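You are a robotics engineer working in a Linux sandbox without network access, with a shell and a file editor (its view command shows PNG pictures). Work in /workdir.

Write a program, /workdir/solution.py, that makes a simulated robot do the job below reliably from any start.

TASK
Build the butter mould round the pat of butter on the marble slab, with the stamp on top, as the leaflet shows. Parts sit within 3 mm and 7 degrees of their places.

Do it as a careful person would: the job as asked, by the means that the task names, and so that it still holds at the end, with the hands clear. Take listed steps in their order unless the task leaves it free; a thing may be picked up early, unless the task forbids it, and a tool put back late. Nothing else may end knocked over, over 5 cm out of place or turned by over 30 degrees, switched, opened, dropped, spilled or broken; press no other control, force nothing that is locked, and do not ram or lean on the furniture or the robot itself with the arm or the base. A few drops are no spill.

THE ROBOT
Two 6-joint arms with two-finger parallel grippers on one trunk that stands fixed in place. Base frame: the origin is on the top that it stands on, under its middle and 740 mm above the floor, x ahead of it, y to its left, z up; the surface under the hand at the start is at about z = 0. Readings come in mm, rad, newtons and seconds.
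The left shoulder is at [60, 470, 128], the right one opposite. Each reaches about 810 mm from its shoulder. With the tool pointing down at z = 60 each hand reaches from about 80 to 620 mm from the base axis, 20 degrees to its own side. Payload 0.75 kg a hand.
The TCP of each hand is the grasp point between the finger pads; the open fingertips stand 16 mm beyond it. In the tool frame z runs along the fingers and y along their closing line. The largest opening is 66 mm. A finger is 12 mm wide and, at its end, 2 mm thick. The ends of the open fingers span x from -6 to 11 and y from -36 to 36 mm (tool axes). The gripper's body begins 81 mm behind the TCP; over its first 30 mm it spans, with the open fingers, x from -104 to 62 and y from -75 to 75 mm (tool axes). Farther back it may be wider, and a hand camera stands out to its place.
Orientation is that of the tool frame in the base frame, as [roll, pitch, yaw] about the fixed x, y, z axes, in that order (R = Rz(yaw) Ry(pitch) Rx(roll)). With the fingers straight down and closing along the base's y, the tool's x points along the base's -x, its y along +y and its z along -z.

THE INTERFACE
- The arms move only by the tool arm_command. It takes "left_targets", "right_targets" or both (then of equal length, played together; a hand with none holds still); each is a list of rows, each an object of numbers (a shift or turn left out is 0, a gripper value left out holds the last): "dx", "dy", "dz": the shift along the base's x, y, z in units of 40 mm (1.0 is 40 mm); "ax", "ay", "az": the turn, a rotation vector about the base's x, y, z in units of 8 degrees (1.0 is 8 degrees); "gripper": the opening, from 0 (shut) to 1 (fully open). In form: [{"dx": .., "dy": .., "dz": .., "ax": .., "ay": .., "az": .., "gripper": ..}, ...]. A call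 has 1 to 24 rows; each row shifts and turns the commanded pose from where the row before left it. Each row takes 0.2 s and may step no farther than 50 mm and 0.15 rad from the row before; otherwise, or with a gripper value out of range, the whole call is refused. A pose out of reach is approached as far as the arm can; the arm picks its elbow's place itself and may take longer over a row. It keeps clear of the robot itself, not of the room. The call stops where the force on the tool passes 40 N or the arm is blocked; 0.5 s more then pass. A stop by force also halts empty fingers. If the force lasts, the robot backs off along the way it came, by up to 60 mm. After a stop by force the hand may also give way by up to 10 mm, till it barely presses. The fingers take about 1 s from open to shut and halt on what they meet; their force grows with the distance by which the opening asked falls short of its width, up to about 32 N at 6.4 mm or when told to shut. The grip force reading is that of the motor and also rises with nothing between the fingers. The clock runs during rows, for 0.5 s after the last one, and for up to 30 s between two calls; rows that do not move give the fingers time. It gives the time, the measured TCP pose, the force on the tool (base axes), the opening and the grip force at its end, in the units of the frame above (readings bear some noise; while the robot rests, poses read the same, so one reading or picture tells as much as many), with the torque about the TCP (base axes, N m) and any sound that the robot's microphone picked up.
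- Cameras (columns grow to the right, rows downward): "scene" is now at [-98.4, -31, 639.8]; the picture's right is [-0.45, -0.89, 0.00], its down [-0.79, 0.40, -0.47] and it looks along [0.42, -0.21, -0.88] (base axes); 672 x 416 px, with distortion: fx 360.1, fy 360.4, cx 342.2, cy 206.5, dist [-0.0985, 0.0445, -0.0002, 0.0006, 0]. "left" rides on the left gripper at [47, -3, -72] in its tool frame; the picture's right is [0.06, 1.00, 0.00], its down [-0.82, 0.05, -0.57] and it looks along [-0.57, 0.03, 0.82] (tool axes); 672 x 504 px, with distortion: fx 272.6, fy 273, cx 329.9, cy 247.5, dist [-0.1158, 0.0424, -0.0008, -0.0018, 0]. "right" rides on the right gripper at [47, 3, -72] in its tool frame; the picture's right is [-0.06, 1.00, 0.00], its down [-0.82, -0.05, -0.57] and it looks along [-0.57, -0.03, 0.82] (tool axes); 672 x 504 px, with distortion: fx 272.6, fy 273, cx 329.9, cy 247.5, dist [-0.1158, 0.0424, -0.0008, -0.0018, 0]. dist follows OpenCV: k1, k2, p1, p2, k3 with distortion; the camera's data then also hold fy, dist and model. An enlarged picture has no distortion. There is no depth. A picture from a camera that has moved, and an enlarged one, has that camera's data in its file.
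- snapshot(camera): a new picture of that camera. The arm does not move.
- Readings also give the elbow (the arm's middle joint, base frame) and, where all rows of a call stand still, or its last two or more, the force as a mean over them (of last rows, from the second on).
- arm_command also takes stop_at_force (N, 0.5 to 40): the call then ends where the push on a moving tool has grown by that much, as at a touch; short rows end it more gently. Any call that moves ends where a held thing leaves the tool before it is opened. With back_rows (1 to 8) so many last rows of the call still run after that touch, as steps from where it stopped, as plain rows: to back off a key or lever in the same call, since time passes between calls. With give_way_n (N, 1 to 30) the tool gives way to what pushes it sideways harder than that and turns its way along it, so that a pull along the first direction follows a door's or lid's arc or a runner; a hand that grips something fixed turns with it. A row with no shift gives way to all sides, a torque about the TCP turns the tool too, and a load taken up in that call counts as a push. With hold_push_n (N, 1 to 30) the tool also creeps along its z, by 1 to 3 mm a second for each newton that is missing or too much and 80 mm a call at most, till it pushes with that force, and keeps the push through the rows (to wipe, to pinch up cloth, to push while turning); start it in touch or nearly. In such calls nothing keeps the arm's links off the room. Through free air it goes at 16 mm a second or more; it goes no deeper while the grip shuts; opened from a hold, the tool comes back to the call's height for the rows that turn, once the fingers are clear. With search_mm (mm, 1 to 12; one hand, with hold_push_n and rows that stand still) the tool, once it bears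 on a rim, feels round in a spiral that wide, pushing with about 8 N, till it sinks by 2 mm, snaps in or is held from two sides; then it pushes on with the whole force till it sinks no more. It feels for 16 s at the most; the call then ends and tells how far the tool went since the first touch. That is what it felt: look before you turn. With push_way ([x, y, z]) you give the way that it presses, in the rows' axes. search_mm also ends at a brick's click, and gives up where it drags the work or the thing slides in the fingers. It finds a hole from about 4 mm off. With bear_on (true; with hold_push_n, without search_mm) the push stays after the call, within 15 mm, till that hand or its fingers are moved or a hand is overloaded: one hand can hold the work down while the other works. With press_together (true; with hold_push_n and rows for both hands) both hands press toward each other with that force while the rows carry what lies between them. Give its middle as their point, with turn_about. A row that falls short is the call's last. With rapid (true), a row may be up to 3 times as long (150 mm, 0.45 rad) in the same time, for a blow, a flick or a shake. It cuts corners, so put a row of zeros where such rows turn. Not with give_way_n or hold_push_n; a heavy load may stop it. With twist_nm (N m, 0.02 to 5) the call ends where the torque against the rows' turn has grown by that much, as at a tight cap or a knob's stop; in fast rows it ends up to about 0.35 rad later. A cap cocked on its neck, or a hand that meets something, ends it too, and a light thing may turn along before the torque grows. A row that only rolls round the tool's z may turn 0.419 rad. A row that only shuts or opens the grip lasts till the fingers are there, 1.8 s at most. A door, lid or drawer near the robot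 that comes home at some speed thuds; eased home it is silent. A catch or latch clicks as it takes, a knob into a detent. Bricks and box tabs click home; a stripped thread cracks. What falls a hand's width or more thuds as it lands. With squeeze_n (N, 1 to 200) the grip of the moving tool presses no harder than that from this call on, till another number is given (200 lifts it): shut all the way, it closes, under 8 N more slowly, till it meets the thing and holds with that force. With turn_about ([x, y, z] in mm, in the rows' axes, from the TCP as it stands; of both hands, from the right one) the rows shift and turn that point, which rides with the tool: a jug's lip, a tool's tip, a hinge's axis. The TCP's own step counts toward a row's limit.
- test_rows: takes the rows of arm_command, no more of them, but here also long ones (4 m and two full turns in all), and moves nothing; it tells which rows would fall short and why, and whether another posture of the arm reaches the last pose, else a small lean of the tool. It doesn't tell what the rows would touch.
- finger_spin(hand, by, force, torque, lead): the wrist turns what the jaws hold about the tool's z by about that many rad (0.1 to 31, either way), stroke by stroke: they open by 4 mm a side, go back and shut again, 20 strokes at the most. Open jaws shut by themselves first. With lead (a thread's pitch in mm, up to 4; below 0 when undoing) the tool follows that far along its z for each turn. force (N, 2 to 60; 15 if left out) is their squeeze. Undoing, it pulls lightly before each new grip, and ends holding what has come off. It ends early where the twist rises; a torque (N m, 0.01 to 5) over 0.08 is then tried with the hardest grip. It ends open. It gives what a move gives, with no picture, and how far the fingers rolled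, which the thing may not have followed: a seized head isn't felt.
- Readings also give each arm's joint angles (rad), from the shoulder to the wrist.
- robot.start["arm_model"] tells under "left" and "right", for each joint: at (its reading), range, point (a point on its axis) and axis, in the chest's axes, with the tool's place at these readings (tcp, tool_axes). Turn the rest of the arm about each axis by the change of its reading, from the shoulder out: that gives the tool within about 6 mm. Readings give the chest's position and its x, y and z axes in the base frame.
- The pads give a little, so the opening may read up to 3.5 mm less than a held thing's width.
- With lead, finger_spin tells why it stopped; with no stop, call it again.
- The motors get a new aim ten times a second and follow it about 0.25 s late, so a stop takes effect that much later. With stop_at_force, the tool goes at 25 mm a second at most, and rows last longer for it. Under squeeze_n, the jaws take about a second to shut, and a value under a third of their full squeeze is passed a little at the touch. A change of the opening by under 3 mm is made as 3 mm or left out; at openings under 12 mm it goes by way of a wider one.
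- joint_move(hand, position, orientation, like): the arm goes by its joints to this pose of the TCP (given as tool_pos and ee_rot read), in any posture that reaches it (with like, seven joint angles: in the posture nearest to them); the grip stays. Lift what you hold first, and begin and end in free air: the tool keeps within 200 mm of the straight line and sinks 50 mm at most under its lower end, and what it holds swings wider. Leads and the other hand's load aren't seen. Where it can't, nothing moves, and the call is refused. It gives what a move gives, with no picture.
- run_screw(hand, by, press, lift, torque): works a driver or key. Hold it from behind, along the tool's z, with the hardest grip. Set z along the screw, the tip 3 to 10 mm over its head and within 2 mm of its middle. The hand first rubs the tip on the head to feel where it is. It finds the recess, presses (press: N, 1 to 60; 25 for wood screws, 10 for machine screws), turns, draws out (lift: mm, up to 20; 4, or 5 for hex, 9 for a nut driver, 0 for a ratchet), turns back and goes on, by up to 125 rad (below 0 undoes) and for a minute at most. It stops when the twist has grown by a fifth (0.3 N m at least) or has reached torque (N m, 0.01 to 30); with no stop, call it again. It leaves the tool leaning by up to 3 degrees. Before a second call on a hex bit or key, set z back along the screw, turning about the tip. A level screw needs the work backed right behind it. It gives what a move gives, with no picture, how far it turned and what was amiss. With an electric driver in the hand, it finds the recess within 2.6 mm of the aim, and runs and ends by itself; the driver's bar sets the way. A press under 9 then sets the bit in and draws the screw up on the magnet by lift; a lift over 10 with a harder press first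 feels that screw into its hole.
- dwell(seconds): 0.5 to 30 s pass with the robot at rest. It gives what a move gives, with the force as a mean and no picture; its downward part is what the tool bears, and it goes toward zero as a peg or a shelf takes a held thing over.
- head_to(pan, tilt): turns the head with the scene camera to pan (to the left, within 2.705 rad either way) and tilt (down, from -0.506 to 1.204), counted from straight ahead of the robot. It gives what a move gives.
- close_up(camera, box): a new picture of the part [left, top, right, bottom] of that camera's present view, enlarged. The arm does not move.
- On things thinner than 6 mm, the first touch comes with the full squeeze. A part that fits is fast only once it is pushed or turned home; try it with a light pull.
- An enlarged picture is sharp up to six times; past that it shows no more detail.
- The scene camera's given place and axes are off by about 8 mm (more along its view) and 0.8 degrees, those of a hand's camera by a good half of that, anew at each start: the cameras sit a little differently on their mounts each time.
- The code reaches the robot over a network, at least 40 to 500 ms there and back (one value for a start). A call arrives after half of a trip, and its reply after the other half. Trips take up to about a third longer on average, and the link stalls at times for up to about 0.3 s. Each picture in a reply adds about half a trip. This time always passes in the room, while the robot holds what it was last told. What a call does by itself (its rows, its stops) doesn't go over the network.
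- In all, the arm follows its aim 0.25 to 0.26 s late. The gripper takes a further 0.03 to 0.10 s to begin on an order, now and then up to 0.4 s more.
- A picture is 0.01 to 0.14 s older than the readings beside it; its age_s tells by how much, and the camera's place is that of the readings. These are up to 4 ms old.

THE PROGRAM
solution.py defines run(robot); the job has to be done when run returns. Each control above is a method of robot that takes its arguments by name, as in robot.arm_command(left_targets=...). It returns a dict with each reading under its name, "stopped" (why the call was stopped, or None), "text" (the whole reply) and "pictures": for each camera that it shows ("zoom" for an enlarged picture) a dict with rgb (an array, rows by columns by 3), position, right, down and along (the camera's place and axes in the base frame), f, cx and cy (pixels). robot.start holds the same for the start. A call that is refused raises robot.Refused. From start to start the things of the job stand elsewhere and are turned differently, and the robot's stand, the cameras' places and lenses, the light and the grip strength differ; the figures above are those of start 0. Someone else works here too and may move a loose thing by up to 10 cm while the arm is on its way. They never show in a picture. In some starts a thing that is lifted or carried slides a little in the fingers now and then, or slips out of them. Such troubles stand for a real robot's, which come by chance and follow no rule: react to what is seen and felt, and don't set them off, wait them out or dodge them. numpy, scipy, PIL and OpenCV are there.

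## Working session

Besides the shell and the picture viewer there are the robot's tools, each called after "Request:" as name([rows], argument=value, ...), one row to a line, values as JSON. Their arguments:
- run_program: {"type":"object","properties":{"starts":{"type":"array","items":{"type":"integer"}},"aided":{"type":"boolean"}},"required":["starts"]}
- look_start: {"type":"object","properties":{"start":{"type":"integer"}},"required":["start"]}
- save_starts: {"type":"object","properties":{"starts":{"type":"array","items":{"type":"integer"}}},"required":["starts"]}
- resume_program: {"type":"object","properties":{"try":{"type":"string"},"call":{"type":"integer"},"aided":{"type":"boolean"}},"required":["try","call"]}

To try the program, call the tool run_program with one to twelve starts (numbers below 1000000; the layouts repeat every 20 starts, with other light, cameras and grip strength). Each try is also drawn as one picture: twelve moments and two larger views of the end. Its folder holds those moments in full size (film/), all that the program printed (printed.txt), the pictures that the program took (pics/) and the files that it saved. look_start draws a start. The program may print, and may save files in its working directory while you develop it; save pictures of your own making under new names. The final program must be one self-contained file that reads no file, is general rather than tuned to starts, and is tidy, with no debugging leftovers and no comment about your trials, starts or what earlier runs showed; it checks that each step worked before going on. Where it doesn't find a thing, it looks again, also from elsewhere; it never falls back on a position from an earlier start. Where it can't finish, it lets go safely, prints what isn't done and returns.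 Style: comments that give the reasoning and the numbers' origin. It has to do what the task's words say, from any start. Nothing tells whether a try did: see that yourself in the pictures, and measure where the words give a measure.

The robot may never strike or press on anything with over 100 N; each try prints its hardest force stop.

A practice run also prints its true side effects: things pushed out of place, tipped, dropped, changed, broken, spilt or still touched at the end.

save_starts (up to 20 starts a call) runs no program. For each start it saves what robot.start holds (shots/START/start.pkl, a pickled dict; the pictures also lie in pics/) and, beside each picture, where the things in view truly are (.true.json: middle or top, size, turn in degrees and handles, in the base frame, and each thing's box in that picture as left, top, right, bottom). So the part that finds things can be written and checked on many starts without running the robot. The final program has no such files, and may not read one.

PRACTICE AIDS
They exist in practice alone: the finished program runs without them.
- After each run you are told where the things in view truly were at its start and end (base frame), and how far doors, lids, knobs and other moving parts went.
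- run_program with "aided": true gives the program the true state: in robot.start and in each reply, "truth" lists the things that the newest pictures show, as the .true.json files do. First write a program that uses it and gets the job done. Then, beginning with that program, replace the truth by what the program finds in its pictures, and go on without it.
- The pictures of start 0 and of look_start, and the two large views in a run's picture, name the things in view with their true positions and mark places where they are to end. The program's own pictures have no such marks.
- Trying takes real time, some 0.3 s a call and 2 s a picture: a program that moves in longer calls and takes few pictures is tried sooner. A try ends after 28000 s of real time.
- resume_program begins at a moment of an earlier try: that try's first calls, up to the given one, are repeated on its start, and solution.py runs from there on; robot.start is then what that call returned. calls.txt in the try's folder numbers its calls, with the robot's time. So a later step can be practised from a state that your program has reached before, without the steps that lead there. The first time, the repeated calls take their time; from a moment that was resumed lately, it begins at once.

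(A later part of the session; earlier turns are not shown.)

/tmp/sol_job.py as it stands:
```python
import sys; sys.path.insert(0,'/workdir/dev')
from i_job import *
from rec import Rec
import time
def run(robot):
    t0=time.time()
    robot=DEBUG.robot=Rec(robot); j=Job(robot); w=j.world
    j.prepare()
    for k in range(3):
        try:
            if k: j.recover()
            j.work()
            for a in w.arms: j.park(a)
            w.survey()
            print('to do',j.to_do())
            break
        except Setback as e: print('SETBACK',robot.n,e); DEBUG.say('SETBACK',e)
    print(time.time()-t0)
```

```bash
cd /workdir/dev; cat g_world.py h_plan.py
```

```text
from f_arm import *
from devbug import DEBUG
# ======================================================================
# The table and what is on it
# ======================================================================
HERE = np.eye(4)
FLIP = flat(0, 0, 0, np.pi)
PINCH = flat(3, 0, 8)       # the middle of the pads' last 15 mm, in the tool's frame
# How far a thing may have gone since it was last seen: mm along, and degrees about, x, y and z.
ON_TABLE = (1.5, 1.5, 0.04), (0.03, 0.03, 1.0)
IN_SLOT = (0.6, 0.6, 0.3), (0.7, 0.7, 0.5)
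LET_GO = (2.0, 2.0, 3.0), (3.0, 3.0, 3.0)
HELD = (1.5, 0.4, 1.5), (0.7, 3.0, 0.7)         # in the tool's axes: it swivels about the closing line


class Thing(Body):
    """A thing of the job.  It stands on, or is held by, the body 'on' (None: the table)."""

    def __init__(self, name, shape, on=None, T=None, leeway=ON_TABLE):
        super().__init__(name, shape, T)
        self.on, self.leeway = on, leeway

    def tie(self, slack=1.0):
        about = inv(self.T) @ self.on.T @ PINCH if self.leeway is HELD else inv(pose(turn=turn_of(self.T)))
        base = HERE if self.on is None else self.on.T
        return Tie(self, inv(base) @ self.T, *(slack * np.array(self.leeway)), self.on, about)


def resting(body, shift, turn):
    return Tie(body, body.T, (shift, shift, 0.04), (0.03, 0.03, turn))


class World:
    def __init__(self, robot):
        self.robot = robot
        self.arms = [Arm(robot, name) for name in ("left", "right")]
        self.head, self.head_error, self.overview = Body("head camera"), HERE, None
        self.post, self.leaflet = Body("mast", POST), Body("leaflet", LEAFLET)
        self.slab, self.stamp = Thing("slab", SLAB), Thing("stamp", STAMP_SHAPE)
        # The pat lies 4 mm up in its dish, and the boards stand 8 mm up in the slots of their blocks.
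        self.pat = Thing("pat of butter", PAT, T=flat(0, 0, 4))
        self.dish = Thing("dish", DISH_SHAPE, self.pat)
        blocks = Thing("long block", SIDE_BLOCK), Thing("small block", END_BLOCK)
        self.sides = [Thing("long side", SIDE, blocks[0], flat(0, y, 8), IN_SLOT) for y in (-28, 28)]
        self.ends = [Thing("short end", END, blocks[1], flat(x, 0, 8), IN_SLOT) for x in (-27, 27)]
        self.things = [self.slab, *blocks, *self.sides, *self.ends, self.pat, self.dish, self.stamp]
        self.lost = set(self.things) | {self.leaflet}
        self.surveyed = False

    @property
    def known(self):
        return [b for b in self.things if b not in self.lost]

    @property
    def fixtures(self):
        return [b for b in (self.post, self.leaflet) if b not in self.lost]

    @property
    def bodies(self):
        return self.known + self.fixtures + [b for arm in self.arms for b in arm.bodies]

    def group(self, thing):
        return [thing] + [b for b in self.things if b.on is thing]

    # ---------------------------------------------------------------- pictures
    def aim_head(self, pan, tilt):
        self.robot.head_to(pan=pan, tilt=tilt)
        self.robot.dwell(seconds=0.5)
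        picture = self.robot.snapshot(camera="scene")["pictures"]["scene"]
        if self.overview is not None:
            self.head_error = inv(self.head_given) @ self.head.T
        self.head_given = camera_pose(picture)
        self.head.T = self.head_given @ self.head_error
        self.overview = View(picture, self.head)

    def close_up(self, things, margin=10):
        """An enlarged picture of these things from the head."""
        px = self.overview.project(np.vstack([apply(b.place, b.shape.corners) for b in things]))
        size = np.array(self.overview.rgb.shape[1::-1], float)
        zoom = np.clip(np.min(size / (np.ptp(px, axis=0) + 2 * margin)), 1.2, 6)
        corner = np.clip((px.min(0) + px.max(0) - size / zoom) / 2, 0, size - size / zoom)
        reply = self.robot.close_up(camera="scene", box=[int(v) for v in np.r_[corner, corner + size / zoom]])
        return View(reply["pictures"]["zoom"], self.head)

    def hand_view(self, arm):
        return View(self.robot.snapshot(camera=arm.name)["pictures"][arm.name], arm.camera)

    def locate_camera(self, arm):
        """Find how a hand's camera sits on its mount from the open fingers in its picture."""
        view = self.hand_view(arm)
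        view.camera = loose = Body("camera", T=arm.camera.place)
        fit = Fit([view], arm.fingers, arm.fingers, [Tie(loose, loose.T, (3, 3, 6), 0.4)])
        fit.solve((50, 35, 20, 12, 7, 4, 3))
        found = all(fit.shows(finger) for finger in arm.fingers)
        if found:
            arm.camera.mount = inv(arm.hand.T) @ loose.T
        return found

    def look(self, arm, focus):
        """Measure the hand and the things round it in one fit to the hand's and the head's pictures.

        The things in 'focus' have to show, and no neighbour may have gone.
        """
        views = [self.hand_view(arm), self.close_up(focus)]
        near = [b for b in self.known if b in focus or np.linalg.norm((b.T - arm.hand.T)[:2, 3]) < 260]
        before = [(b, b.T) for b in self.known + [arm.hand]]
        riding = arm.bodies[:3] + [arm.load] * (arm.load is not None)
        for slack in (1, 3):
            ties = [arm.tie(slack)] + [b.tie(slack) for b in self.known]
            if slack > 1 or np.linalg.norm(arm.q - arm.last_seen) > 0.3 or not arm.seen:
                grip = inv(arm.hand.T) @ riding[-1].place
                align(views[0], arm.hand, [b for b in self.known + self.fixtures if b not in riding], riding)
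                if arm.load is not None:
                    arm.load.T = arm.hand.T @ grip
            fit = Fit(views, near, self.bodies, ties).solve((30, 18, 10, 6, 4, 3) if slack == 1 else (60, 40, 25, 15, 8, 5, 3))
            good, total = np.sum([fit.support(b, views[0], 0.6) for b in near if b is not arm.load], 0)
            absent = [b for b in near if fit.misses(b) or (b in focus and not fit.shows(b))]
            DEBUG.look(self, arm, fit, views, near, absent)
            if (good >= 0.45 * total or total < 20) and not absent:
                arm.learn(fit.doubt[fit.columns(arm.hand), fit.columns(arm.hand)])
                return fit
            for body, T in before:
                body.T = T
        raise Setback("not seen where expected: " + (", ".join(b.name for b in absent) or "the hand"))

    # ---------------------------------------------------------------- finding
    def free_masks(self):
        """The colour masks of the overview, with the known things blotted out."""
        blot = np.ones(self.overview.rgb.shape[:2], np.uint8)
        for body in self.known:
            for solid in body.shape.solids:
                if FAMILY[solid.colour] in (BROWN, YELLOW):
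                    px = self.overview.project(apply(body.T, solid.corners))
                    cv2.fillConvexPoly(blot, cv2.convexHull(np.round(px).astype(np.int32)), 0)
        return [m * blot for m in colour_families(self.overview)]

    def behind_leaflet(self, T):
        x, y, _ = apply(inv(self.leaflet.T), T[:3, 3])
        return self.leaflet not in self.lost and y > -96 and abs(x) < 210 + 0.3 * (y + 96)

    def find(self, group):
        """Look for a thing with all that stood on it; the best matches are checked in close-ups."""
        origin = flat(*group[0].T[:2, 3], 0, yaw_of(group[0].T))
        pieces = [(b.shape, inv(origin) @ b.T) for b in group if b is not self.dish]
        family = FAMILY[pieces[0 if group[0] is self.slab else -1][0].colour]
        others = [b for b in self.bodies if b not in group]
        carrier = Body("group")
        riders = [Body(b.name, b.shape, parent=carrier, mount=inv(origin) @ b.T) for b in group]
        telling = [r for r in riders if r.shape.colour not in (BLOCK, ROBOT)] or riders
        head, first = self.head.T, len(self.known) == 0
        yaws = FULL_TURN if self.surveyed else HALF_TURN
        for score, T in candidates(self.overview, self.free_masks(), pieces, family, yaws, 5):
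            if score < 0.45 or self.behind_leaflet(T):
                continue
            view = None
            for twist in (0, -18, 18):      # a small, round thing's yaw is unsure in the overview
                carrier.T = T @ flat(0, 0, 0, twist * DEG)
                view = view or self.close_up(riders)
                # The first thing found also shows, by its size, how far off the camera is.
                ties = [resting(carrier, 6, 8)] + [Tie(self.head, head, (4, 4, 16), 0.4)] * first
                fit = Fit([view], riders, riders + others, ties).solve((45, 30, 20, 14, 9, 6, 4))
                DEBUG.fit(fit)
                if all(fit.shows(r, 0.6, 1.0) for r in telling):
                    for body, rider in zip(group, riders):
                        body.T = rider.place
                    self.lost -= set(group)
                    return view
                self.head.T = head
        return None

    def find_leaflet(self):
        facing, foot = np.arange(-126, -53, 6) * DEG, flat(0, 96)
        for score, T in candidates(self.overview, self.free_masks(), [(LEAFLET_FOOT, foot)], PALE, facing, 2):
            card = Body("leaflet", LEAFLET, T @ foot)
            fit = Fit([self.overview], [card], [card] + self.known, [resting(card, 15, 4)])
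            if score > 0.6 and fit.solve((20, 12, 7, 4)).shows(card, 0.4):
                self.leaflet.T = card.T
                self.lost.discard(self.leaflet)
                return

    def face_notches(self, side, views):
        """Turn a long side's model so that its notches are where the pictures show them."""
        unlike = np.zeros(2)
        for view, (k, y), x in itertools.product(views, enumerate((3.6, -3.6)), (-45, 45)):
            spots = apply(side.T, [(x + dx, y, 62) for dx in (-3.5, 0, 3.5, -10, 10)])
            eye, px = view.camera.place[:3, 3], view.project(spots)
            depth = cast(eye, unit(spots - eye), self.bodies)[0]
            if view.inside(px, 2).all() and np.all(depth > np.linalg.norm(spots - eye, axis=1) - 3):
                rgb = view.colours(px[None])[0]
                unlike[k] += np.abs(rgb[:3] - rgb[3:].mean(0)).mean()
        DEBUG.say("notches", unlike)
        if unlike[1] > unlike[0]:
            side.T = side.T @ FLIP

    def survey(self):
        """Check what is known and look for what is lost.  The things' sizes correct the camera's pose."""
        self.overview = View(self.robot.snapshot(camera="scene")["pictures"]["scene"], self.head)
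        views, bases = [], [b for b in self.things if b.on is None]
        for base in bases:
            group = [b for b in self.group(base) if b not in self.lost and len(b.shape.edges)]
            if group:
                views.append(self.close_up(group))
                fit = Fit(views[-1:], group, self.bodies, [b.tie(2) for b in self.group(base)])
                fit.solve((20, 12, 7, 4, 3))
                DEBUG.fit(fit)
                for thing in filter(fit.misses, group):
                    self.lost |= set(self.group(thing))
        for base in bases:
            if base in self.lost:
                views.append(self.find(self.group(base)))
            if base is self.slab:
                self.find_leaflet()
        views = [v for v in views if v is not None]
        standing = [b for b in self.known if b.leeway is not HELD]
        if not self.surveyed and not self.lost:
            ties = [Tie(self.head, self.head_given, (7, 7, 14), 0.8)]
            ties += [resting(b, 20, 2) if b.on is None and b is not self.pat else b.tie() for b in standing if b is not self.pat]
            ties += [Tie(self.pat, self.pat.T, (20, 20, 0.1), (0.03, 0.03, 2))]
            fit = Fit(views, standing, self.bodies, ties).solve((10, 7, 5, 4, 3))
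            DEBUG.fit(fit)
            self.find_leaflet()
            self.surveyed = True
        for side in self.sides:
            if side in standing and side.on is not self.slab:
                self.face_notches(side, views)
from g_world import *
# ======================================================================
# Planning: grips, clearances and ways
# ======================================================================


def gap(a, b, enough=40.0):
    """About how far apart two bodies are (never overrated by much); at most 'enough'."""
    for one, other in ((a, b), (b, a)):
        T = inv(other.place) @ one.place
        if np.linalg.norm(apply(T, one.shape.middle) - other.shape.middle) > a.shape.radius + b.shape.radius + enough:
            break
        points = apply(T, one.shape.wire)
        corners = other.shape.corners
        points = points[np.all((points > corners.min(0) - enough) & (points < corners.max(0) + enough), 1)]
        if len(points):
            heights = points @ other.shape.planes[:, :3].T + other.shape.planes[:, 3]
            enough = min(enough, np.maximum.reduceat(heights, other.shape.firsts, axis=1).min())
    return enough


def clearance(movers, obstacles):
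    """The least gap between these bodies and the obstacles or the table."""
    least = min(apply(m.place, m.shape.corners)[:, 2].min() for m in movers)
    for mover, obstacle in itertools.product(movers, obstacles):
        least = gap(mover, obstacle, min(least, 40.0))
    return least


def hand_at(T, opening):
    """The palm and the two fingers of a hand at T."""
    return [Body("palm", PALM, T)] + [Body("finger", FINGERS[s], T @ flat(0, s * opening / 2)) for s in (-1, 1)]


class Hold:
    """A way to hold a kind of thing: pinched at a point, across a width, from any of several sides.

    'closing' gives the frames (in the thing's) whose y is the closing line and whose z is the way that
    the fingers point when they are not tilted.
    """

    def __init__(self, point, closing, width, opening, squeeze=200):
        self.frames = [pose(point) @ R for R in closing]
        self.width, self.opening, self.squeeze = width, opening, squeeze

    def grips(self, tilts):
        """The tool's poses in the thing's frame, with their tilts about the closing line."""
        return [(F @ pose(turn=(0, tilt, 0)) @ inv(PINCH), tilt) for F in self.frames for tilt in tilts]


def from_above(*degrees):
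    return [flat(0, 0, 0, d * DEG) @ DOWN for d in degrees]


# The fingertips stand 7.6 mm beyond the pinch.  On a long side they stay 2 mm above the pat's top, on
# an end 8 mm.  Soft food dents from about 7 N, and the pat weighs little over 1 N.
HOLDS = {SIDE: Hold((0, 0, 55.6), from_above(0, 180), 11, 30),
         END: Hold((0, 0, 52), from_above(90, 270), 8, 28),
         PAT: Hold((0, 0, 19), from_above(0, 180), 45, 66, squeeze=4),
         STAMP_SHAPE: Hold((0, 0, 44), from_above(*range(0, 360, 30)), 27, 52)}
TILTS = np.arange(-48, 49, 6) * DEG
ABOVE = 40.0        # how far a thing is lifted straight out of its place, or comes straight down into it


SPOT = Shape([prism([(65, 0), (65, 60)], ROBOT)])       # room to put any part down in


class Plan:
    def __init__(self, arm, thing, hold, grip, goal, cost):
        self.arm, self.thing, self.hold, self.grip, self.goal, self.cost = arm, thing, hold, grip, goal, cost


def strain(arm, T):
    """How awkward a pose is for the arm: near a joint's limit, or far out; infinite if out of reach."""
    q = arm.angles(T)
    room = np.minimum(q - LOWEST, HIGHEST - q)
    return np.inf if room.min() < 0 else float(np.sum(np.exp(-room / 0.2)))


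def plan_move(world, thing, goals, hold=None, start=None, lift=ABOVE, drop=ABOVE):
    """The easiest way for either arm to take the thing from 'start' to one of the goals; None if there is none."""
    hold, start = hold or HOLDS[thing.shape], thing.T if start is None else start
    options = []
    for arm, (grip, tilt) in itertools.product(world.arms, hold.grips(TILTS)):
        taking = (tilt / (25 * DEG)) ** 2 + strain(arm, start @ grip)
        if np.isfinite(taking) and arm.reaches(raised(start @ grip, lift)):
            for goal in goals:
                cost = taking + 2 * strain(arm, goal @ grip)
                if np.isfinite(cost) and arm.reaches(raised(goal @ grip, drop)):
                    options.append(Plan(arm, thing, hold, grip, goal, cost))
    others = [b for b in world.known + world.fixtures if b is not thing]
    best = None
    for plan in sorted(options, key=lambda p: p.cost):
        if best is not None and plan.cost > best.cost:
            break
        for T, opening in ((start, hold.opening), (plan.goal, hold.width + 10)):
            palm, *fingers = hand_at(T @ plan.grip, opening)
            room = min(clearance([palm], others + [Body("part", thing.shape, T)]) - 8, 4 * clearance(fingers, others) - 2)
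            plan.cost += np.inf if room < 0 else 2 * np.exp(-room / 6)
        if np.isfinite(plan.cost) and (best is None or plan.cost < best.cost):
            best = plan
    return best


def plan_relay(world, thing, goals, drop):
    """The first of two moves, for a thing that no arm can take to its goal in one."""
    others = [b for b in world.known + world.fixtures if b is not thing]
    if thing is world.pat:      # food is put down only on the slab
        spots = [world.slab.T @ flat(x, 0, 24) for x in (0, -40, 40)]
    else:
        spots = [flat(x, y) for x in range(140, 380, 40) for y in range(-200, 201, 40)]
        room = [clearance([Body("spot", SPOT, raised(T, 20))], others) for T in spots]
        spots = sorted((T for T, r in zip(spots, room) if r > 5), key=lambda T: np.hypot(T[0, 3] - 220, T[1, 3]))[:10]
    options = []
    for spot, yaw in itertools.product(spots, np.arange(0, 360 if thing.shape is SIDE else 180, 30) * DEG):
        stop = spot @ flat(0, 0, 0, yaw)
        first = plan_move(world, thing, [stop])
        second = first and plan_move(world, thing, goals, start=stop, drop=drop)
        if second:
            options.append((first.cost + second.cost, first))
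            if options[-1][0] < 1.5:
                break
    return min(options, key=lambda o: o[0], default=(0, None))[1]


def route(world, arm, T, opening):
    """Joint readings by which the hand, with its load, gets to T well clear of everything."""
    other = next(a for a in world.arms if a is not arm)
    obstacles = [b for b in world.known + world.fixtures if b is not arm.load] + other.bodies

    def room(q):
        hand = arm.true_pose(q)
        movers = hand_at(hand, opening)
        if arm.load is not None:
            movers.append(Body("load", arm.load.shape, hand @ inv(arm.hand.T) @ arm.load.T))
        return clearance(movers, obstacles)

    def detour(q, rise, pull):
        hand = arm.true_pose(q)
        inward = unit(arm.joints.shoulder[:2] - hand[:2, 3])
        return np.clip(arm.angles(flat(*pull * inward, rise) @ hand), LOWEST, HIGHEST)

    start, end = arm.q, arm.angles(T)
    ends = [(arm.true_pose(q), room(q)) for q in (start, end)]
    best = (-np.inf, None)
    for rise, pull, lead in itertools.product((0, 30, 60, 100), (0, 40, 100), (0.12, 0)):
        stations = [detour(start + s * (end - start), rise, pull) for s in (lead, 1 - lead)] + [end]
        spare = np.inf
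        for a, b in zip([start] + stations, stations):
            for q in np.linspace(a, b, int(np.abs(b - a) @ (25, 25, 20, 10, 10, 5)) + 2)[1:]:
                # On the way the hand may be 2 cm off; near either end it is known as well as it is there.
                need = min([28] + [0.8 * r + 0.1 * np.linalg.norm(offset(E, arm.true_pose(q)) * (1, 1, 1, 100, 100, 100))
                                   for E, r in ends])
                spare = min(spare, room(q) - need)
            if spare < best[0]:
                break
        best = max(best, (spare, stations), key=lambda b: b[0])
        if spare > 0:
            break
    DEBUG.say("route", rise, pull, lead, round(best[0], 1), [round(r) for _, r in ends])
    if best[0] < -12:
        raise Setback(f"no clear way for the {arm.name} arm")
    return best[1]
```

```bash
cd /workdir/dev; cat i_job.py devbug.py rec.py dbg.py mont.py; cat /tmp/ed.py /tmp/tr.py /tmp/t8.py /tmp/t11.py /tmp/t5.py
```

```text
from h_plan import *
# ======================================================================
# The job
# ======================================================================
# The places in the slab's frame, each in all the ways round that a part may sit in it.  The slab's top
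# is at 24, its grooves are 10 deep, the pat is 36 high, and the notches are 90 apart.
PAT_PLACES = [[flat(0, 0, 24), flat(0, 0, 24) @ FLIP]]
SIDE_PLACES = [[flat(0, -30.5, 14)], [FLIP @ flat(0, -30.5, 14)]]
END_PLACES = [[flat(x, 0, 24), flat(x, 0, 24) @ FLIP] for x in (-45, 45)]
STAMP_PLACES = [[flat(0, 0, 60), flat(0, 0, 60) @ FLIP]]
IN_DEGREES = np.array([1, 1, 1, DEG, DEG, DEG])


def askew(shift, degrees=(0, 0, 0), pivot=(0, 0, 0)):
    """A pose near a thing's place: turned about one of its points, then shifted."""
    return pose(np.add(shift, pivot), np.multiply(degrees, DEG)) @ pose(np.negative(pivot))


def within_reach(arm, T):
    """T, drawn toward the shoulder as far as is needed."""
    inward = unit(arm.joints.shoulder[:2] - T[:2, 3])
    poses = [flat(*pull * inward) @ T for pull in range(0, 200, 5)]
    return next((P for P in poses if arm.angles(P)[2] > LOWEST[2]), poses[-1])


def within(T, aim, close):
    """T is nearer to the aim than 'close': mm along, and degrees about, the aim's axes."""
    return bool(np.all(np.abs(offset(aim, T) / IN_DEGREES) < close))


class Job:
    def __init__(self, robot):
        self.world = w = World(robot)
        # In the leaflet's order: the parts, their places, how far above these they come in, and how.
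        self.steps = [([w.pat], PAT_PLACES, 30, self.put_pat), (w.sides, SIDE_PLACES, 55, self.put_side),
                      (w.ends, END_PLACES, 65, self.put_end), ([w.stamp], STAMP_PLACES, 45, self.put_stamp)]

    # ---------------------------------------------------------------- moving
    def travel(self, arm, T):
        arm.swing(route(self.world, arm, within_reach(arm, T), arm.width))

    def park(self, arm):
        """Take a hand out to its own side, where it hides nothing from the head."""
        side = np.sign(arm.joints.shoulder[1])
        T = flat(290, 400 * side, 230, -0.3 * side) @ DOWN
        if np.linalg.norm(arm.hand.T[:3, 3] - T[:3, 3]) > 40:
            self.travel(arm, T)

    def steer(self, arm, body, aim, focus, close):
        """Move and look until the body (the hand or its load) is within 'close' of aim().

        Each move scatters by a millimetre or two.  The readings are right over such short ways, so they
        serve for the corrections between the pictures.
        """
        for _ in range(3):
            for _ in range(4):
                arm.move(aim() @ inv(body.T) @ arm.hand.T)
                DEBUG.say("    move", offset(aim(), body.T) / IN_DEGREES)
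                if within(body.T, aim(), close):
                    break
            self.world.look(arm, focus)
            DEBUG.say("steer", offset(aim(), body.T) / IN_DEGREES)
            if within(body.T, aim(), 1.25 * np.array(close)):
                return
        if not within(body.T, aim(), 3 * np.array(close)):
            raise Setback(f"the {body.name} does not get to where it should")

    def pick(self, plan):
        world, arm, thing, hold = self.world, plan.arm, plan.thing, plan.hold
        for other in world.arms:
            if other is not arm:
                self.park(other)
        self.travel(arm, raised(thing.T @ plan.grip, 70))
        arm.grip(hold.opening)
        world.look(arm, [thing])
        self.steer(arm, arm.hand, lambda: raised(thing.T @ plan.grip, 32), [thing], (4, 3, 6, 2, 3, 2))
        self.steer(arm, arm.hand, lambda: thing.T @ plan.grip, [thing], (2.5, 1.3, 2, 1, 2, 1))
        arm.grip(0, squeeze_n=hold.squeeze)
        DEBUG.say("gripped", arm.width, DEBUG.robot.last[arm.name + "_grip_force"])
        if not hold.width - 4.5 < arm.width < hold.width + 2:
            arm.grip(hold.opening)
            raise Setback(f"the fingers did not close on the {thing.name}")
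        for rider in world.group(thing)[1:]:
            rider.on = None
        # The fingers have drawn it to their middle.
        aside = offset(arm.hand.T, thing.T @ plan.grip)[1]
        thing.T = flat(*-aside * arm.hand.T[:3, 1]) @ thing.T
        arm.load, thing.on, thing.leeway, self.plan = thing, arm.hand, HELD, plan
        arm.move(raised(arm.hand.T, ABOVE))
        world.look(arm, [thing])
        DEBUG.say("in hand", offset(plan.grip, inv(thing.T) @ arm.hand.T) / IN_DEGREES)

    def let_go(self, arm, base):
        """Open the fingers a little, and leave straight upward."""
        thing, arm.load = arm.load, None
        thing.on, thing.leeway = base, LET_GO
        arm.grip(min(arm.width + 14, FULL_OPENING))
        arm.move(within_reach(arm, raised(arm.hand.T, 45)))
        self.world.look(arm, [thing])
        thing.leeway = IN_SLOT

    def bring(self, arm, T, focus):
        self.travel(arm, T @ inv(arm.load.T) @ arm.hand.T)
        self.world.look(arm, focus)

    def push(self, arm, T, speed=12):
        """Aim the load at T, whatever it meets on the way: the soft joints give, at about 1 N a mm."""
        arm.move(T @ inv(arm.load.T) @ arm.hand.T, speed, touching=True)

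    def set_down(self, arm, place, base, close):
        """Stand the load on a level top, within 'close' of place()."""
        thing, focus = arm.load, [arm.load] + [base] * (base is not None)
        self.bring(arm, raised(place(), 45), focus)
        self.steer(arm, thing, lambda: raised(place(), 14), focus, (3, 3, 4, 1.5, 1.5, 2))
        for leniency in (1, 1, 1.2, 1.5, 2):
            self.steer(arm, thing, lambda: raised(place(), 4), focus, (close, close, 2, 1, 1, close))
            self.push(arm, place())
            if offset(place(), thing.T)[2] > 1.5:
                self.push(arm, raised(place(), -2))
            self.world.look(arm, focus)
            DEBUG.say("down", offset(place(), thing.T) / IN_DEGREES)
            if within(thing.T, place(), leniency * np.array((close, close, 2, 3, 3, close))):
                break
            arm.move(raised(arm.hand.T, 5))
        self.let_go(arm, base)

    def enter(self, arm, place, rim, corner, tilt, play, clear):
        """Bring the load down into an opening whose rim is so high above its place.

        It is tilted so that one corner leads.  That corner goes in, 'clear' short of the walls, and is
        then drawn against them, which lines up all the rest.  'play' is the way from the place to them.
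        """
        thing, focus = arm.load, [arm.load, self.world.slab]
        toward = np.sign(play)

        def at(beyond, depth, share=1.0):
            return place() @ askew((*(play + beyond * toward), rim - depth), share * np.array(tilt), corner)

        for _ in range(4):
            self.steer(arm, thing, lambda: at(-np.array(clear), -5), focus, (1.2, 1.2, 2.5, 1, 1, 0.5))
            self.push(arm, at(-np.array(clear), 3.5))
            for beyond in np.unique([(-clear[0], 2), (2 * abs(toward[0]), 2)], axis=0):
                self.push(arm, at(beyond, 5))
                DEBUG.say("cornered", offset(place(), thing.T) / IN_DEGREES)
            self.push(arm, at(0.5, 8.5, 0.3))
            self.world.look(arm, focus)
            DEBUG.say("levelled", offset(place(), thing.T) / IN_DEGREES, DEBUG.force(arm))
            foot = thing.shape.corners[thing.shape.corners[:, 2] == 0]
            if apply(inv(place()) @ thing.T, foot)[:, 2].max() < rim - 1.2:
                return
            arm.move(raised(arm.hand.T, 10))
            self.world.look(arm, focus)
        raise Setback(f"the {thing.name} does not go in")

    def seat(self, arm, place, heights, home):
        """Guide the load down, aiming at these heights above its place, and let go once it is below 'home'."""
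        thing, focus = arm.load, [arm.load, self.world.slab]
        for z in heights:
            self.push(arm, raised(place(), z), 20)
            self.world.look(arm, focus)
            DEBUG.say("seat", z, offset(place(), thing.T) / IN_DEGREES, DEBUG.force(arm), arm.width)
            height = offset(place(), thing.T)[2]
            if height < home:
                thing.T = raised(place(), height)       # the walls hold it there, where the pictures can't tell
                break
        self.let_go(arm, self.world.slab)

    # ---------------------------------------------------------------- the steps
    def put_pat(self, arm, place):
        self.set_down(arm, lambda: self.world.slab.T @ place, self.world.slab, 1.1)

    def put_side(self, arm, place):
        world, side = self.world, arm.load
        # Both sides go toward the same end of their grooves, the one that the pat is nearer to.
        first = next((b for b in world.sides if b.on is world.slab), world.pat)
        end = np.copysign(1, offset(world.slab.T @ place, first.T)[0])
        corner, tilt = (64 * end, 5.5, 0), (-3, 3 * end, 0)
        self.bring(arm, world.slab.T @ place @ flat(0, -5, 70), [side, world.slab])
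        self.steer(arm, side, lambda: world.slab.T @ place @ askew((-2.5 * end, -4, 54), tilt, corner),
                   [side, world.slab], (3, 2, 5, 2, 2, 1))
        self.enter(arm, lambda: world.slab.T @ place, 10, corner, tilt, np.array([end, 0.3]), (3.5, 2.6))
        self.seat(arm, lambda: world.slab.T @ place @ flat(0.8 * end, 0), (-1.5, -4, -7), 1.5)

    def notch_line(self, place):
        """An end's place, set right between the two notches as they now stand."""
        T = self.world.slab.T @ place
        notches = [min((apply(inv(T) @ b.T, (x, 3.5, 62)) for x in (-45, 45)), key=lambda p: abs(p[0]))
                   for b in self.world.sides]
        a, b = sorted(notches, key=lambda p: p[1])
        return T @ flat(*(a + b)[:2] / 2, 0, -np.arctan2(*(b - a)[:2]))

    def put_end(self, arm, place):
        self.bring(arm, raised(self.notch_line(place), 85), [arm.load, self.world.slab])
        self.enter(arm, lambda: self.notch_line(place), 52, (0, 28.2, 0), (-6, 0, 0), np.array([0, 0.8]), (0, 2.4))
        self.seat(arm, lambda: self.notch_line(place), (25, -1, -4, -7), 1.5)

    def cavity(self, place):
        """The stamp's place, set right between the four boards as they now stand."""
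        T = self.world.slab.T @ place
        middle = [np.mean([apply(inv(T) @ b.T, (0, 0, 62)) for b in pair], 0)
                  for pair in (self.world.ends, self.world.sides)]
        return T @ flat(middle[0][0], middle[1][1])

    def put_stamp(self, arm, place):
        self.bring(arm, raised(self.cavity(place), 65), [arm.load, self.world.slab])
        self.enter(arm, lambda: self.cavity(place), 30, (40, 0, 0), (0, 5, 0), np.array([1.0, 0]), (3, 0))
        self.enter(arm, lambda: self.cavity(place), 16, (0, 24, 0), (-6, 0, 0), np.array([0, 1.0]), (0, 3))
        self.seat(arm, lambda: self.cavity(place), (1.5, 0, -1.5), 3.5)

    # ---------------------------------------------------------------- the order of work
    def sits(self, thing, ways, limit):
        """The thing's middle is within 'limit' mm of its place, and it is turned by less than 5 degrees."""
        if thing in self.world.lost or thing.leeway is HELD:
            return False
        middle = pose(thing.shape.middle)
        misses = [offset(self.world.slab.T @ place @ middle, thing.T @ middle) / IN_DEGREES for place in ways]
        return any(np.linalg.norm(m[:3]) < limit and np.linalg.norm(m[3:]) < 5 for m in misses)

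    def to_do(self):
        """The first unfinished step, with only its loose parts and its empty places.

        The task's 3 mm get a margin for the measurement.  A part that later ones enclose is partly hidden,
        but cannot stray far, so more is allowed for it.
        """
        first, limit = None, 2.6
        for things, places, drop, put in reversed(self.steps):
            empty = [ways for ways in places if not any(self.sits(b, ways, limit) for b in things)]
            if empty:
                first = [b for b in things if not any(self.sits(b, ways, limit) for ways in places)], empty, drop, put
            if len(empty) < len(places):
                limit = 4.0
        return first

    def choose(self, loose, empty, drop):
        """Pair the parts with the places so that the moves are easiest in all; gives the one to begin with."""
        world, best = self.world, None
        goals = [[world.slab.T @ place for place in ways] for ways in empty]
        for order in itertools.permutations(loose):
            plans = [(plan_move(world, thing, ways, drop=drop), thing, ways) for thing, ways in zip(order, goals)]
            costs = [plan.cost if plan else 20 for plan, _, _ in plans]
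            if best is None or sum(costs) < best[0]:
                best = sum(costs), plans[int(np.argmin(costs))]
        plan, thing, ways = best[1]
        return (plan, True) if plan else (plan_relay(world, thing, ways, drop), False)

    def work(self):
        world = self.world
        while step := self.to_do():
            loose, empty, drop, put = step
            if all(arm.load is None for arm in world.arms):
                plan, direct = self.choose(loose, empty, drop)
                if plan is None:
                    raise Setback(f"no arm can bring the {loose[0].name}")
                DEBUG.say("PLAN", plan.thing.name, plan.arm.name, round(plan.cost, 1), direct, plan.goal[:3, 3])
                plan.place, plan.direct = inv(world.slab.T) @ plan.goal, direct
                self.pick(plan)
            plan = self.plan
            if plan.direct:
                put(plan.arm, plan.place)
            else:
                self.set_down(plan.arm, lambda: plan.goal, world.slab if plan.thing is world.pat else None, 3)
            DEBUG.say("PUT", plan.thing.name, offset(world.slab.T @ plan.place, plan.thing.T) / IN_DEGREES)

    def prepare(self):
        world = self.world
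        for a, s in zip(world.arms, (1, -1)):
            a.swing([a.angles(flat(290, s * 400, 230, -s * 0.3) @ DOWN)])
            world.locate_camera(a)
        world.aim_head(0, 1.08)
        world.survey()

    def recover(self):
        world = self.world
        for arm in world.arms:
            if arm.load is not None and arm.width < self.plan.hold.width - 5:
                world.lost.add(arm.load)
                arm.load.on, arm.load = None, None
            if arm.hand.T[2, 3] < 170:
                arm.move(within_reach(arm, raised(arm.hand.T, min(70, 180 - arm.hand.T[2, 3]))))
        for arm in world.arms:
            self.park(arm)
        world.survey()
        if world.lost - {world.leaflet}:
            raise Setback("not found: " + ", ".join(b.name for b in world.lost))
"""Development only."""
import numpy as np, cv2, time, os
np.set_printoptions(precision=2,suppress=True,linewidth=200)
class Debug:
    n=0; robot=None; save=True; out='.'
    f=None
    def say(s,*a):
        s.f=s.f or open(s.out+'/log.txt','w')
        print(f'[{getattr(s.robot,"n",0)}]',*a,file=s.f,flush=True)
    def pic(s,fit,tag):
        from dbg import draw; from mont import mont
        if s.save:
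            s.n+=1; mont([draw(fit,v) for v in fit.views],min(3,len(fit.views)),f'{s.out}/dbg_{getattr(s.robot,"n",0):03d}_{s.n:03d}_{tag}.jpg')
    def fit(s,fit):
        s.say('fit',' '.join(f'{b.name}{fit.support(b,None,1.0)}' for b in fit.targets)); s.pic(fit,'fit'); s.truth()
    def look(s,w,arm,fit,views,near,absent):
        from a_geom import offset
        d=offset(arm.true_pose(arm.q),arm.hand.T)*[1,1,1,57.3,57.3,57.3]
        s.say('  look',arm.name,'surprise',d,' '.join(f'{b.name.split()[-1]}:%d/%d,%d/%d'%(fit.support(b,views[0],.5)+fit.support(b,views[1],.5)) for b in near if fit.support(b)[1]),'ABSENT' if absent else '',*[b.name for b in absent]); s.pic(fit,'look'); s.truth()
    def force(s,arm): return np.array(s.robot.last[arm.name+'_force'])
    prev={}
    def truth(s):
        tr=s.robot.truth or []
        for t in tr:
            c=np.array(t['centre'],float); old=s.prev.setdefault(t['name'],[])
            if not any(np.linalg.norm(c-o[0])<8 and abs(t.get('tilt',0)-o[1])<10 for o in old[-3:]):
                old.append((c,t.get('tilt',0))); s.say('      TRUTH',t['name'],t['centre'],'yaw',t.get('yaw'),'tilt',t.get('tilt'))
DEBUG=Debug()
"""Development only: record the calls of a run, and replay them."""
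import pickle, zlib, time, numpy as np, cv2
class Rec:
    def __init__(s,robot): s._r=robot; s.start=robot.start; s.Refused=robot.Refused; s.f=open('rec.pkl','wb'); pickle.dump(('start',{},robot.start),s.f); s.n=0; s.last=robot.start; s.truth=robot.start.get('truth')
    def __getattr__(s,name):
        def call(**kw):
            r=getattr(s._r,name)(**kw); s.n+=1
            if r.get('truth'): s.truth=r['truth']
            pickle.dump((name,kw,r),s.f); s.f.flush()
            if 't' in r: s.last=r
            return r
        return call
def load(path):
    f=open(path,'rb'); out=[]
    while True:
        try: out.append(pickle.load(f))
        except (EOFError,pickle.UnpicklingError): return out
class End(BaseException): pass
class Replay:
    class Refused(Exception): pass
    def __init__(s,path,stop=None): s.L=load(path); s.start=s.L[0][2]; s.n=0; s.last=s.start; s.stop=stop or len(s.L)-1; s.truth=s.start.get('truth')
    def __getattr__(s,name):
        def call(**kw):
            if s.n>=s.stop: raise End('end of record')
            s.n+=1; n,k,r=s.L[s.n]
            if n!=name: raise End(f'diverged at {s.n}: {n} vs {name}')
            if 't' in r: s.last=r
            return r
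        return call
from c_fit import *
from mont import mont
def draw(fit,view,scale=1):
    im=view.rgb.astype(np.uint8).copy()
    if scale!=1: im=cv2.resize(im,None,fx=scale,fy=scale,interpolation=cv2.INTER_LINEAR)
    for v,b,m in fit.seen:
        if v is not view: continue
        px=view.project(apply(b.place,m['local']))
        close=m['found']&(np.abs(m['left'])<np.maximum(1.2,0.35/m['scale']))
        for p,c in zip(px,close):
            q=(p+0.5)*scale-0.5
            cv2.circle(im,(int(q[0]*16),int(q[1]*16)),22,(0,255,0) if c else (255,0,0),-1,cv2.LINE_AA,4)
    return im
def wire(im,view,bodies,col=(255,255,0)):
    for b in bodies:
        for s in b.shape.solids:
            P=apply(b.place,s.corners)
            if (apply(inv(view.camera.place),P)[:,2]<5).any(): continue
            h=cv2.convexHull(view.project(P).astype(np.float32))
            cv2.polylines(im,[np.round(h).astype(np.int32)],True,col,1)
    return im
def campose(p):
    T=np.eye(4); M=np.stack([p['right'],p['down'],p['along']],1); u,_,vt=np.linalg.svd(M); T[:3,:3]=u@vt; T[:3,3]=p['position']; return T
def toolpose(r,h):
    T=np.eye(4); T[:3,:3]=Rotation.from_euler('xyz',r[h+'_ee_rot']).as_matrix(); T[:3,3]=r[h+'_tool_pos']; return T

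SH={'grooved marble slab':SLAB,'long mould side':SIDE,'short mould end':END,'pat of butter':PAT,'butter stamp':STAMP_SHAPE,
'long slotted block':SIDE_BLOCK,'small slotted block':END_BLOCK,'butter dish':DISH_SHAPE,'leaflet':LEAFLET}
def truthbodies(tr): return [Body(t['name'],SH[t['name']],flat(*t['centre'][:2],t['foot_top_z'][0],t['yaw']*DEG)) for t in tr if t['name'] in SH]
def robotbodies(r):
    out=[Body('post',POST)]
    for h in('left','right'):
        hand=Body('hand',PALM,toolpose(r,h)); out+=[hand]+[Body('f',FINGERS[s],parent=hand,mount=flat(0,s*r[h+'_width']/2)) for s in(-1,1)]
    return out
import sys, numpy as np, cv2
def mont(ims,cols,out,scale=1):
    h=max(i.shape[0] for i in ims); w=max(i.shape[1] for i in ims)
    rows=(len(ims)+cols-1)//cols
    W=np.zeros((h*rows,w*cols,3),np.uint8)
    for k,i in enumerate(ims): W[(k//cols)*h:(k//cols)*h+i.shape[0],(k%cols)*w:(k%cols)*w+i.shape[1]]=i
    if scale!=1: W=cv2.resize(W,None,fx=scale,fy=scale,interpolation=cv2.INTER_AREA)
    cv2.imwrite(out,W[...,::-1])
def sub(path,a,b):
    path='/workdir/dev/'+path
    s=open(path).read(); assert s.count(a)==1,(path,a,s.count(a)); open(path,'w').write(s.replace(a,b))
"""truth in the slab's frame over a run"""
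import sys; sys.path.insert(0,'/workdir/dev')
from a_geom import *
from rec import load
L=load(sys.argv[1]+'/rec.pkl'); S=None; last=None
for i,(n,k,r) in enumerate(L):
    tr=r.get('truth') or []
    for t in tr:
        if 'slab' in t['name']: S=flat(*t['centre'][:2],0,t['yaw']*DEG); sy=t['yaw']
    for t in tr:
        if sys.argv[2] in t['name'] and S is not None:
            v=(tuple(t['centre']),t['yaw'],t['tilt'])
            if v!=last: print(i,t['name'],apply(inv(S),t['centre']).round(1),t['yaw']-sy,t['tilt'])
            last=v
import sys; sys.path.insert(0,'/workdir/dev')
from i_job import *
from rec import Replay, End
import pickle, copy
run,first=sys.argv[1],int(sys.argv[2])
DEBUG.out='/tmp/dump'; DEBUG.save=False
def look(w,arm,fit,views,near,absent):
    if DEBUG.robot.n>=first: pickle.dump((fit,near),open(f'/tmp/dump/{run}_{DEBUG.robot.n:03d}.pkl','wb'))
DEBUG.look=look
robot=DEBUG.robot=Replay(f'/workdir/runs/{run}/rec.pkl'); j=Job(robot)
j.prepare()
for k in range(3):
    try:
        if k: j.recover()
        j.work()
    except Setback as e: print(e,robot.n)
    except End as e: print(e); break
import sys; sys.path.insert(0,'/workdir/dev')
from i_job import *
from dbg import draw; from mont import mont
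import pickle,glob
ims=[]
for f in sys.argv[1:]:
    fit,near=pickle.load(open(f'/tmp/dump/{f}.pkl','rb'))
    for b in fit.bodies:
        if b.name=='stamp': b.shape=STAMP_SHAPE
    a=[fit.support(b,None,.5) for b in near]; T=[b.T for b in near]
    fit.solve((8,6,4,3)); print(f,[(b.name[-4:],x,fit.support(b,None,.5),offset(t,b.T)[:3].round(1).tolist()) for b,x,t in zip(near,a,T) if x[1] or b.name=='stamp'])
    for v,b,m in fit.seen:
        if b.name=='stamp':
            k=(m['which']>=12)&m['found']
            print('   knob',v.camera.name,(m['left']*m['scale'])[k].round(1))
    ims+=[draw(fit,v) for v in fit.views]
mont(ims,2,'/tmp/m.jpg')
import sys; sys.path.insert(0,'/workdir/dev')
from h_plan import *
import pickle,json,time
from dbg import SH
class R: pass
def world(s):
    r=R(); r.start=pickle.load(open(f'/workdir/shots/{s}/start.pkl','rb')); w=World(r)
    tr={}
    for c in('scene','left','right'):
        j=json.load(open(f'/workdir/shots/{s}/pics/000_{c}.true.json'))
        for t in (j if isinstance(j,list) else j['things']): tr[(t['name'],round(t['centre'][0]))]=t
    for t in tr.values():
        if t['name'] not in SH: continue
        b=next(b for b in w.things+[w.leaflet] if b.shape is SH[t['name']] and b in w.lost)
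        b.T=flat(*t['centre'][:2],t['foot_top_z'][0],t['yaw']*DEG); w.lost.discard(b)
    return w
if __name__=='__main__':
  for s in range(20):
    w=world(s); S=w.slab.T; t0=time.time(); out=[]
    def do(b,goals,**k):
        p=plan_move(w,b,goals,**k)
        if p is None: out.append('NONE'); return
        z=(b.T@p.grip)[2,2]; out.append(f'{p.arm.name[0]}{np.arccos(-z)/DEG:3.0f}/{p.cost:4.1f}'); return p
    p=do(w.pat,[S@flat(0,0,24,y) for y in(0,np.pi)]); w.pat.T=S@flat(0,0,24)
    G=[S@flat(0,-30.5,14),S@flat(0,30.5,14,np.pi)]
    out.append('|')
    for b in w.sides:
        for g in G: do(b,[g])
    for b,g in zip(w.sides,G): b.T=g
    out.append('|')
    for b in w.ends:
        for x in(-45,45): do(b,[S@flat(x,0,24,y) for y in(0,np.pi)],drop=70)
    for b,x in zip(w.ends,(-45,45)): b.T=S@flat(x,0,24)
    out.append('|')
    do(w.stamp,[S@flat(0,0,60,y) for y in(0,np.pi)])
    print(s,*out,len(w.lost),round(time.time()-t0,1))
```

View /workdir/start0/pics/000_scene.png

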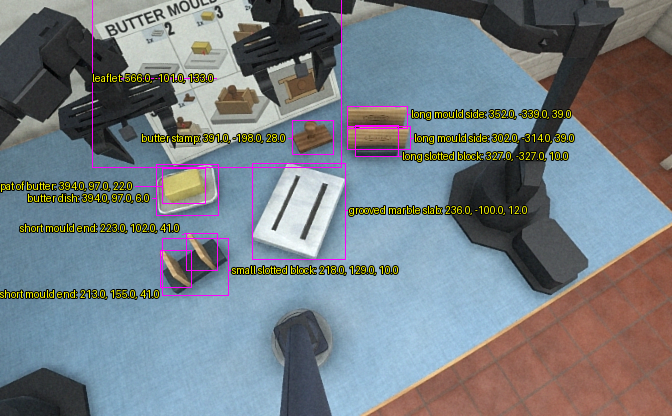

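```bash
cd /workdir; ls runs; ls runs/016* | head -50; cat /tmp/sol_job.py | head -5; ls /tmp/*.py; ls /tmp/dump | head
```

```text
002_start5
003_start5
004_start5
005_start5
006_start1
006_start9
007_start0
007_start18
007_start3
007_start8
008_start0
008_start10
008_start12
008_start14
008_start3
008_start8
009_start3
010_start3
011_start3
012_start3
013_start3
014_start3
015_start12
015_start3
015_start5
016_start12
016_start3
016_start5
runs/016_start12:
calls.txt
dbg_009_001_fit.jpg
dbg_010_002_fit.jpg
dbg_011_003_fit.jpg
dbg_012_004_fit.jpg
dbg_013_005_fit.jpg
dbg_013_006_fit.jpg
dbg_017_007_look.jpg
dbg_020_008_look.jpg
dbg_024_009_look.jpg
dbg_028_010_look.jpg
dbg_031_011_look.jpg
dbg_034_012_look.jpg
dbg_037_013_look.jpg
dbg_040_014_look.jpg
dbg_044_015_look.jpg
dbg_049_016_look.jpg
dbg_052_017_look.jpg
dbg_056_018_look.jpg
dbg_060_019_look.jpg
dbg_063_020_look.jpg
dbg_067_021_look.jpg
dbg_070_022_look.jpg
dbg_076_023_look.jpg
dbg_079_024_look.jpg
dbg_083_025_look.jpg
dbg_088_026_look.jpg
dbg_091_027_look.jpg
dbg_094_028_look.jpg
dbg_098_029_look.jpg
dbg_102_030_look.jpg
dbg_105_031_look.jpg
dbg_109_032_look.jpg
dbg_115_033_look.jpg
dbg_118_034_look.jpg
dbg_122_035_look.jpg
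dbg_127_036_look.jpg
dbg_130_037_look.jpg
dbg_133_038_look.jpg
dbg_137_039_look.jpg
dbg_140_040_look.jpg
dbg_144_041_look.jpg
dbg_149_042_look.jpg
dbg_152_043_look.jpg
dbg_155_044_look.jpg
dbg_159_045_look.jpg
dbg_159_046_look.jpg
dbg_163_047_fit.jpg
dbg_164_048_fit.jpg
import sys; sys.path.insert(0,'/workdir/dev')
from i_job import *
from rec import Rec
import time
def run(robot):
/tmp/ed.py
/tmp/sol_job.py
/tmp/t.py
/tmp/t1.py
/tmp/t10.py
/tmp/t11.py
/tmp/t2.py
/tmp/t3.py
/tmp/t4.py
/tmp/t5.py
/tmp/t6.py
/tmp/t7.py
/tmp/t8.py
/tmp/t9.py
/tmp/tr.py
016_start12_149.pkl
016_start12_152.pkl
016_start12_155.pkl
016_start12_159.pkl
016_start12_170.pkl
016_start12_173.pkl
016_start12_176.pkl
016_start12_180.pkl
016_start12_184.pkl
016_start12_189.pkl
```

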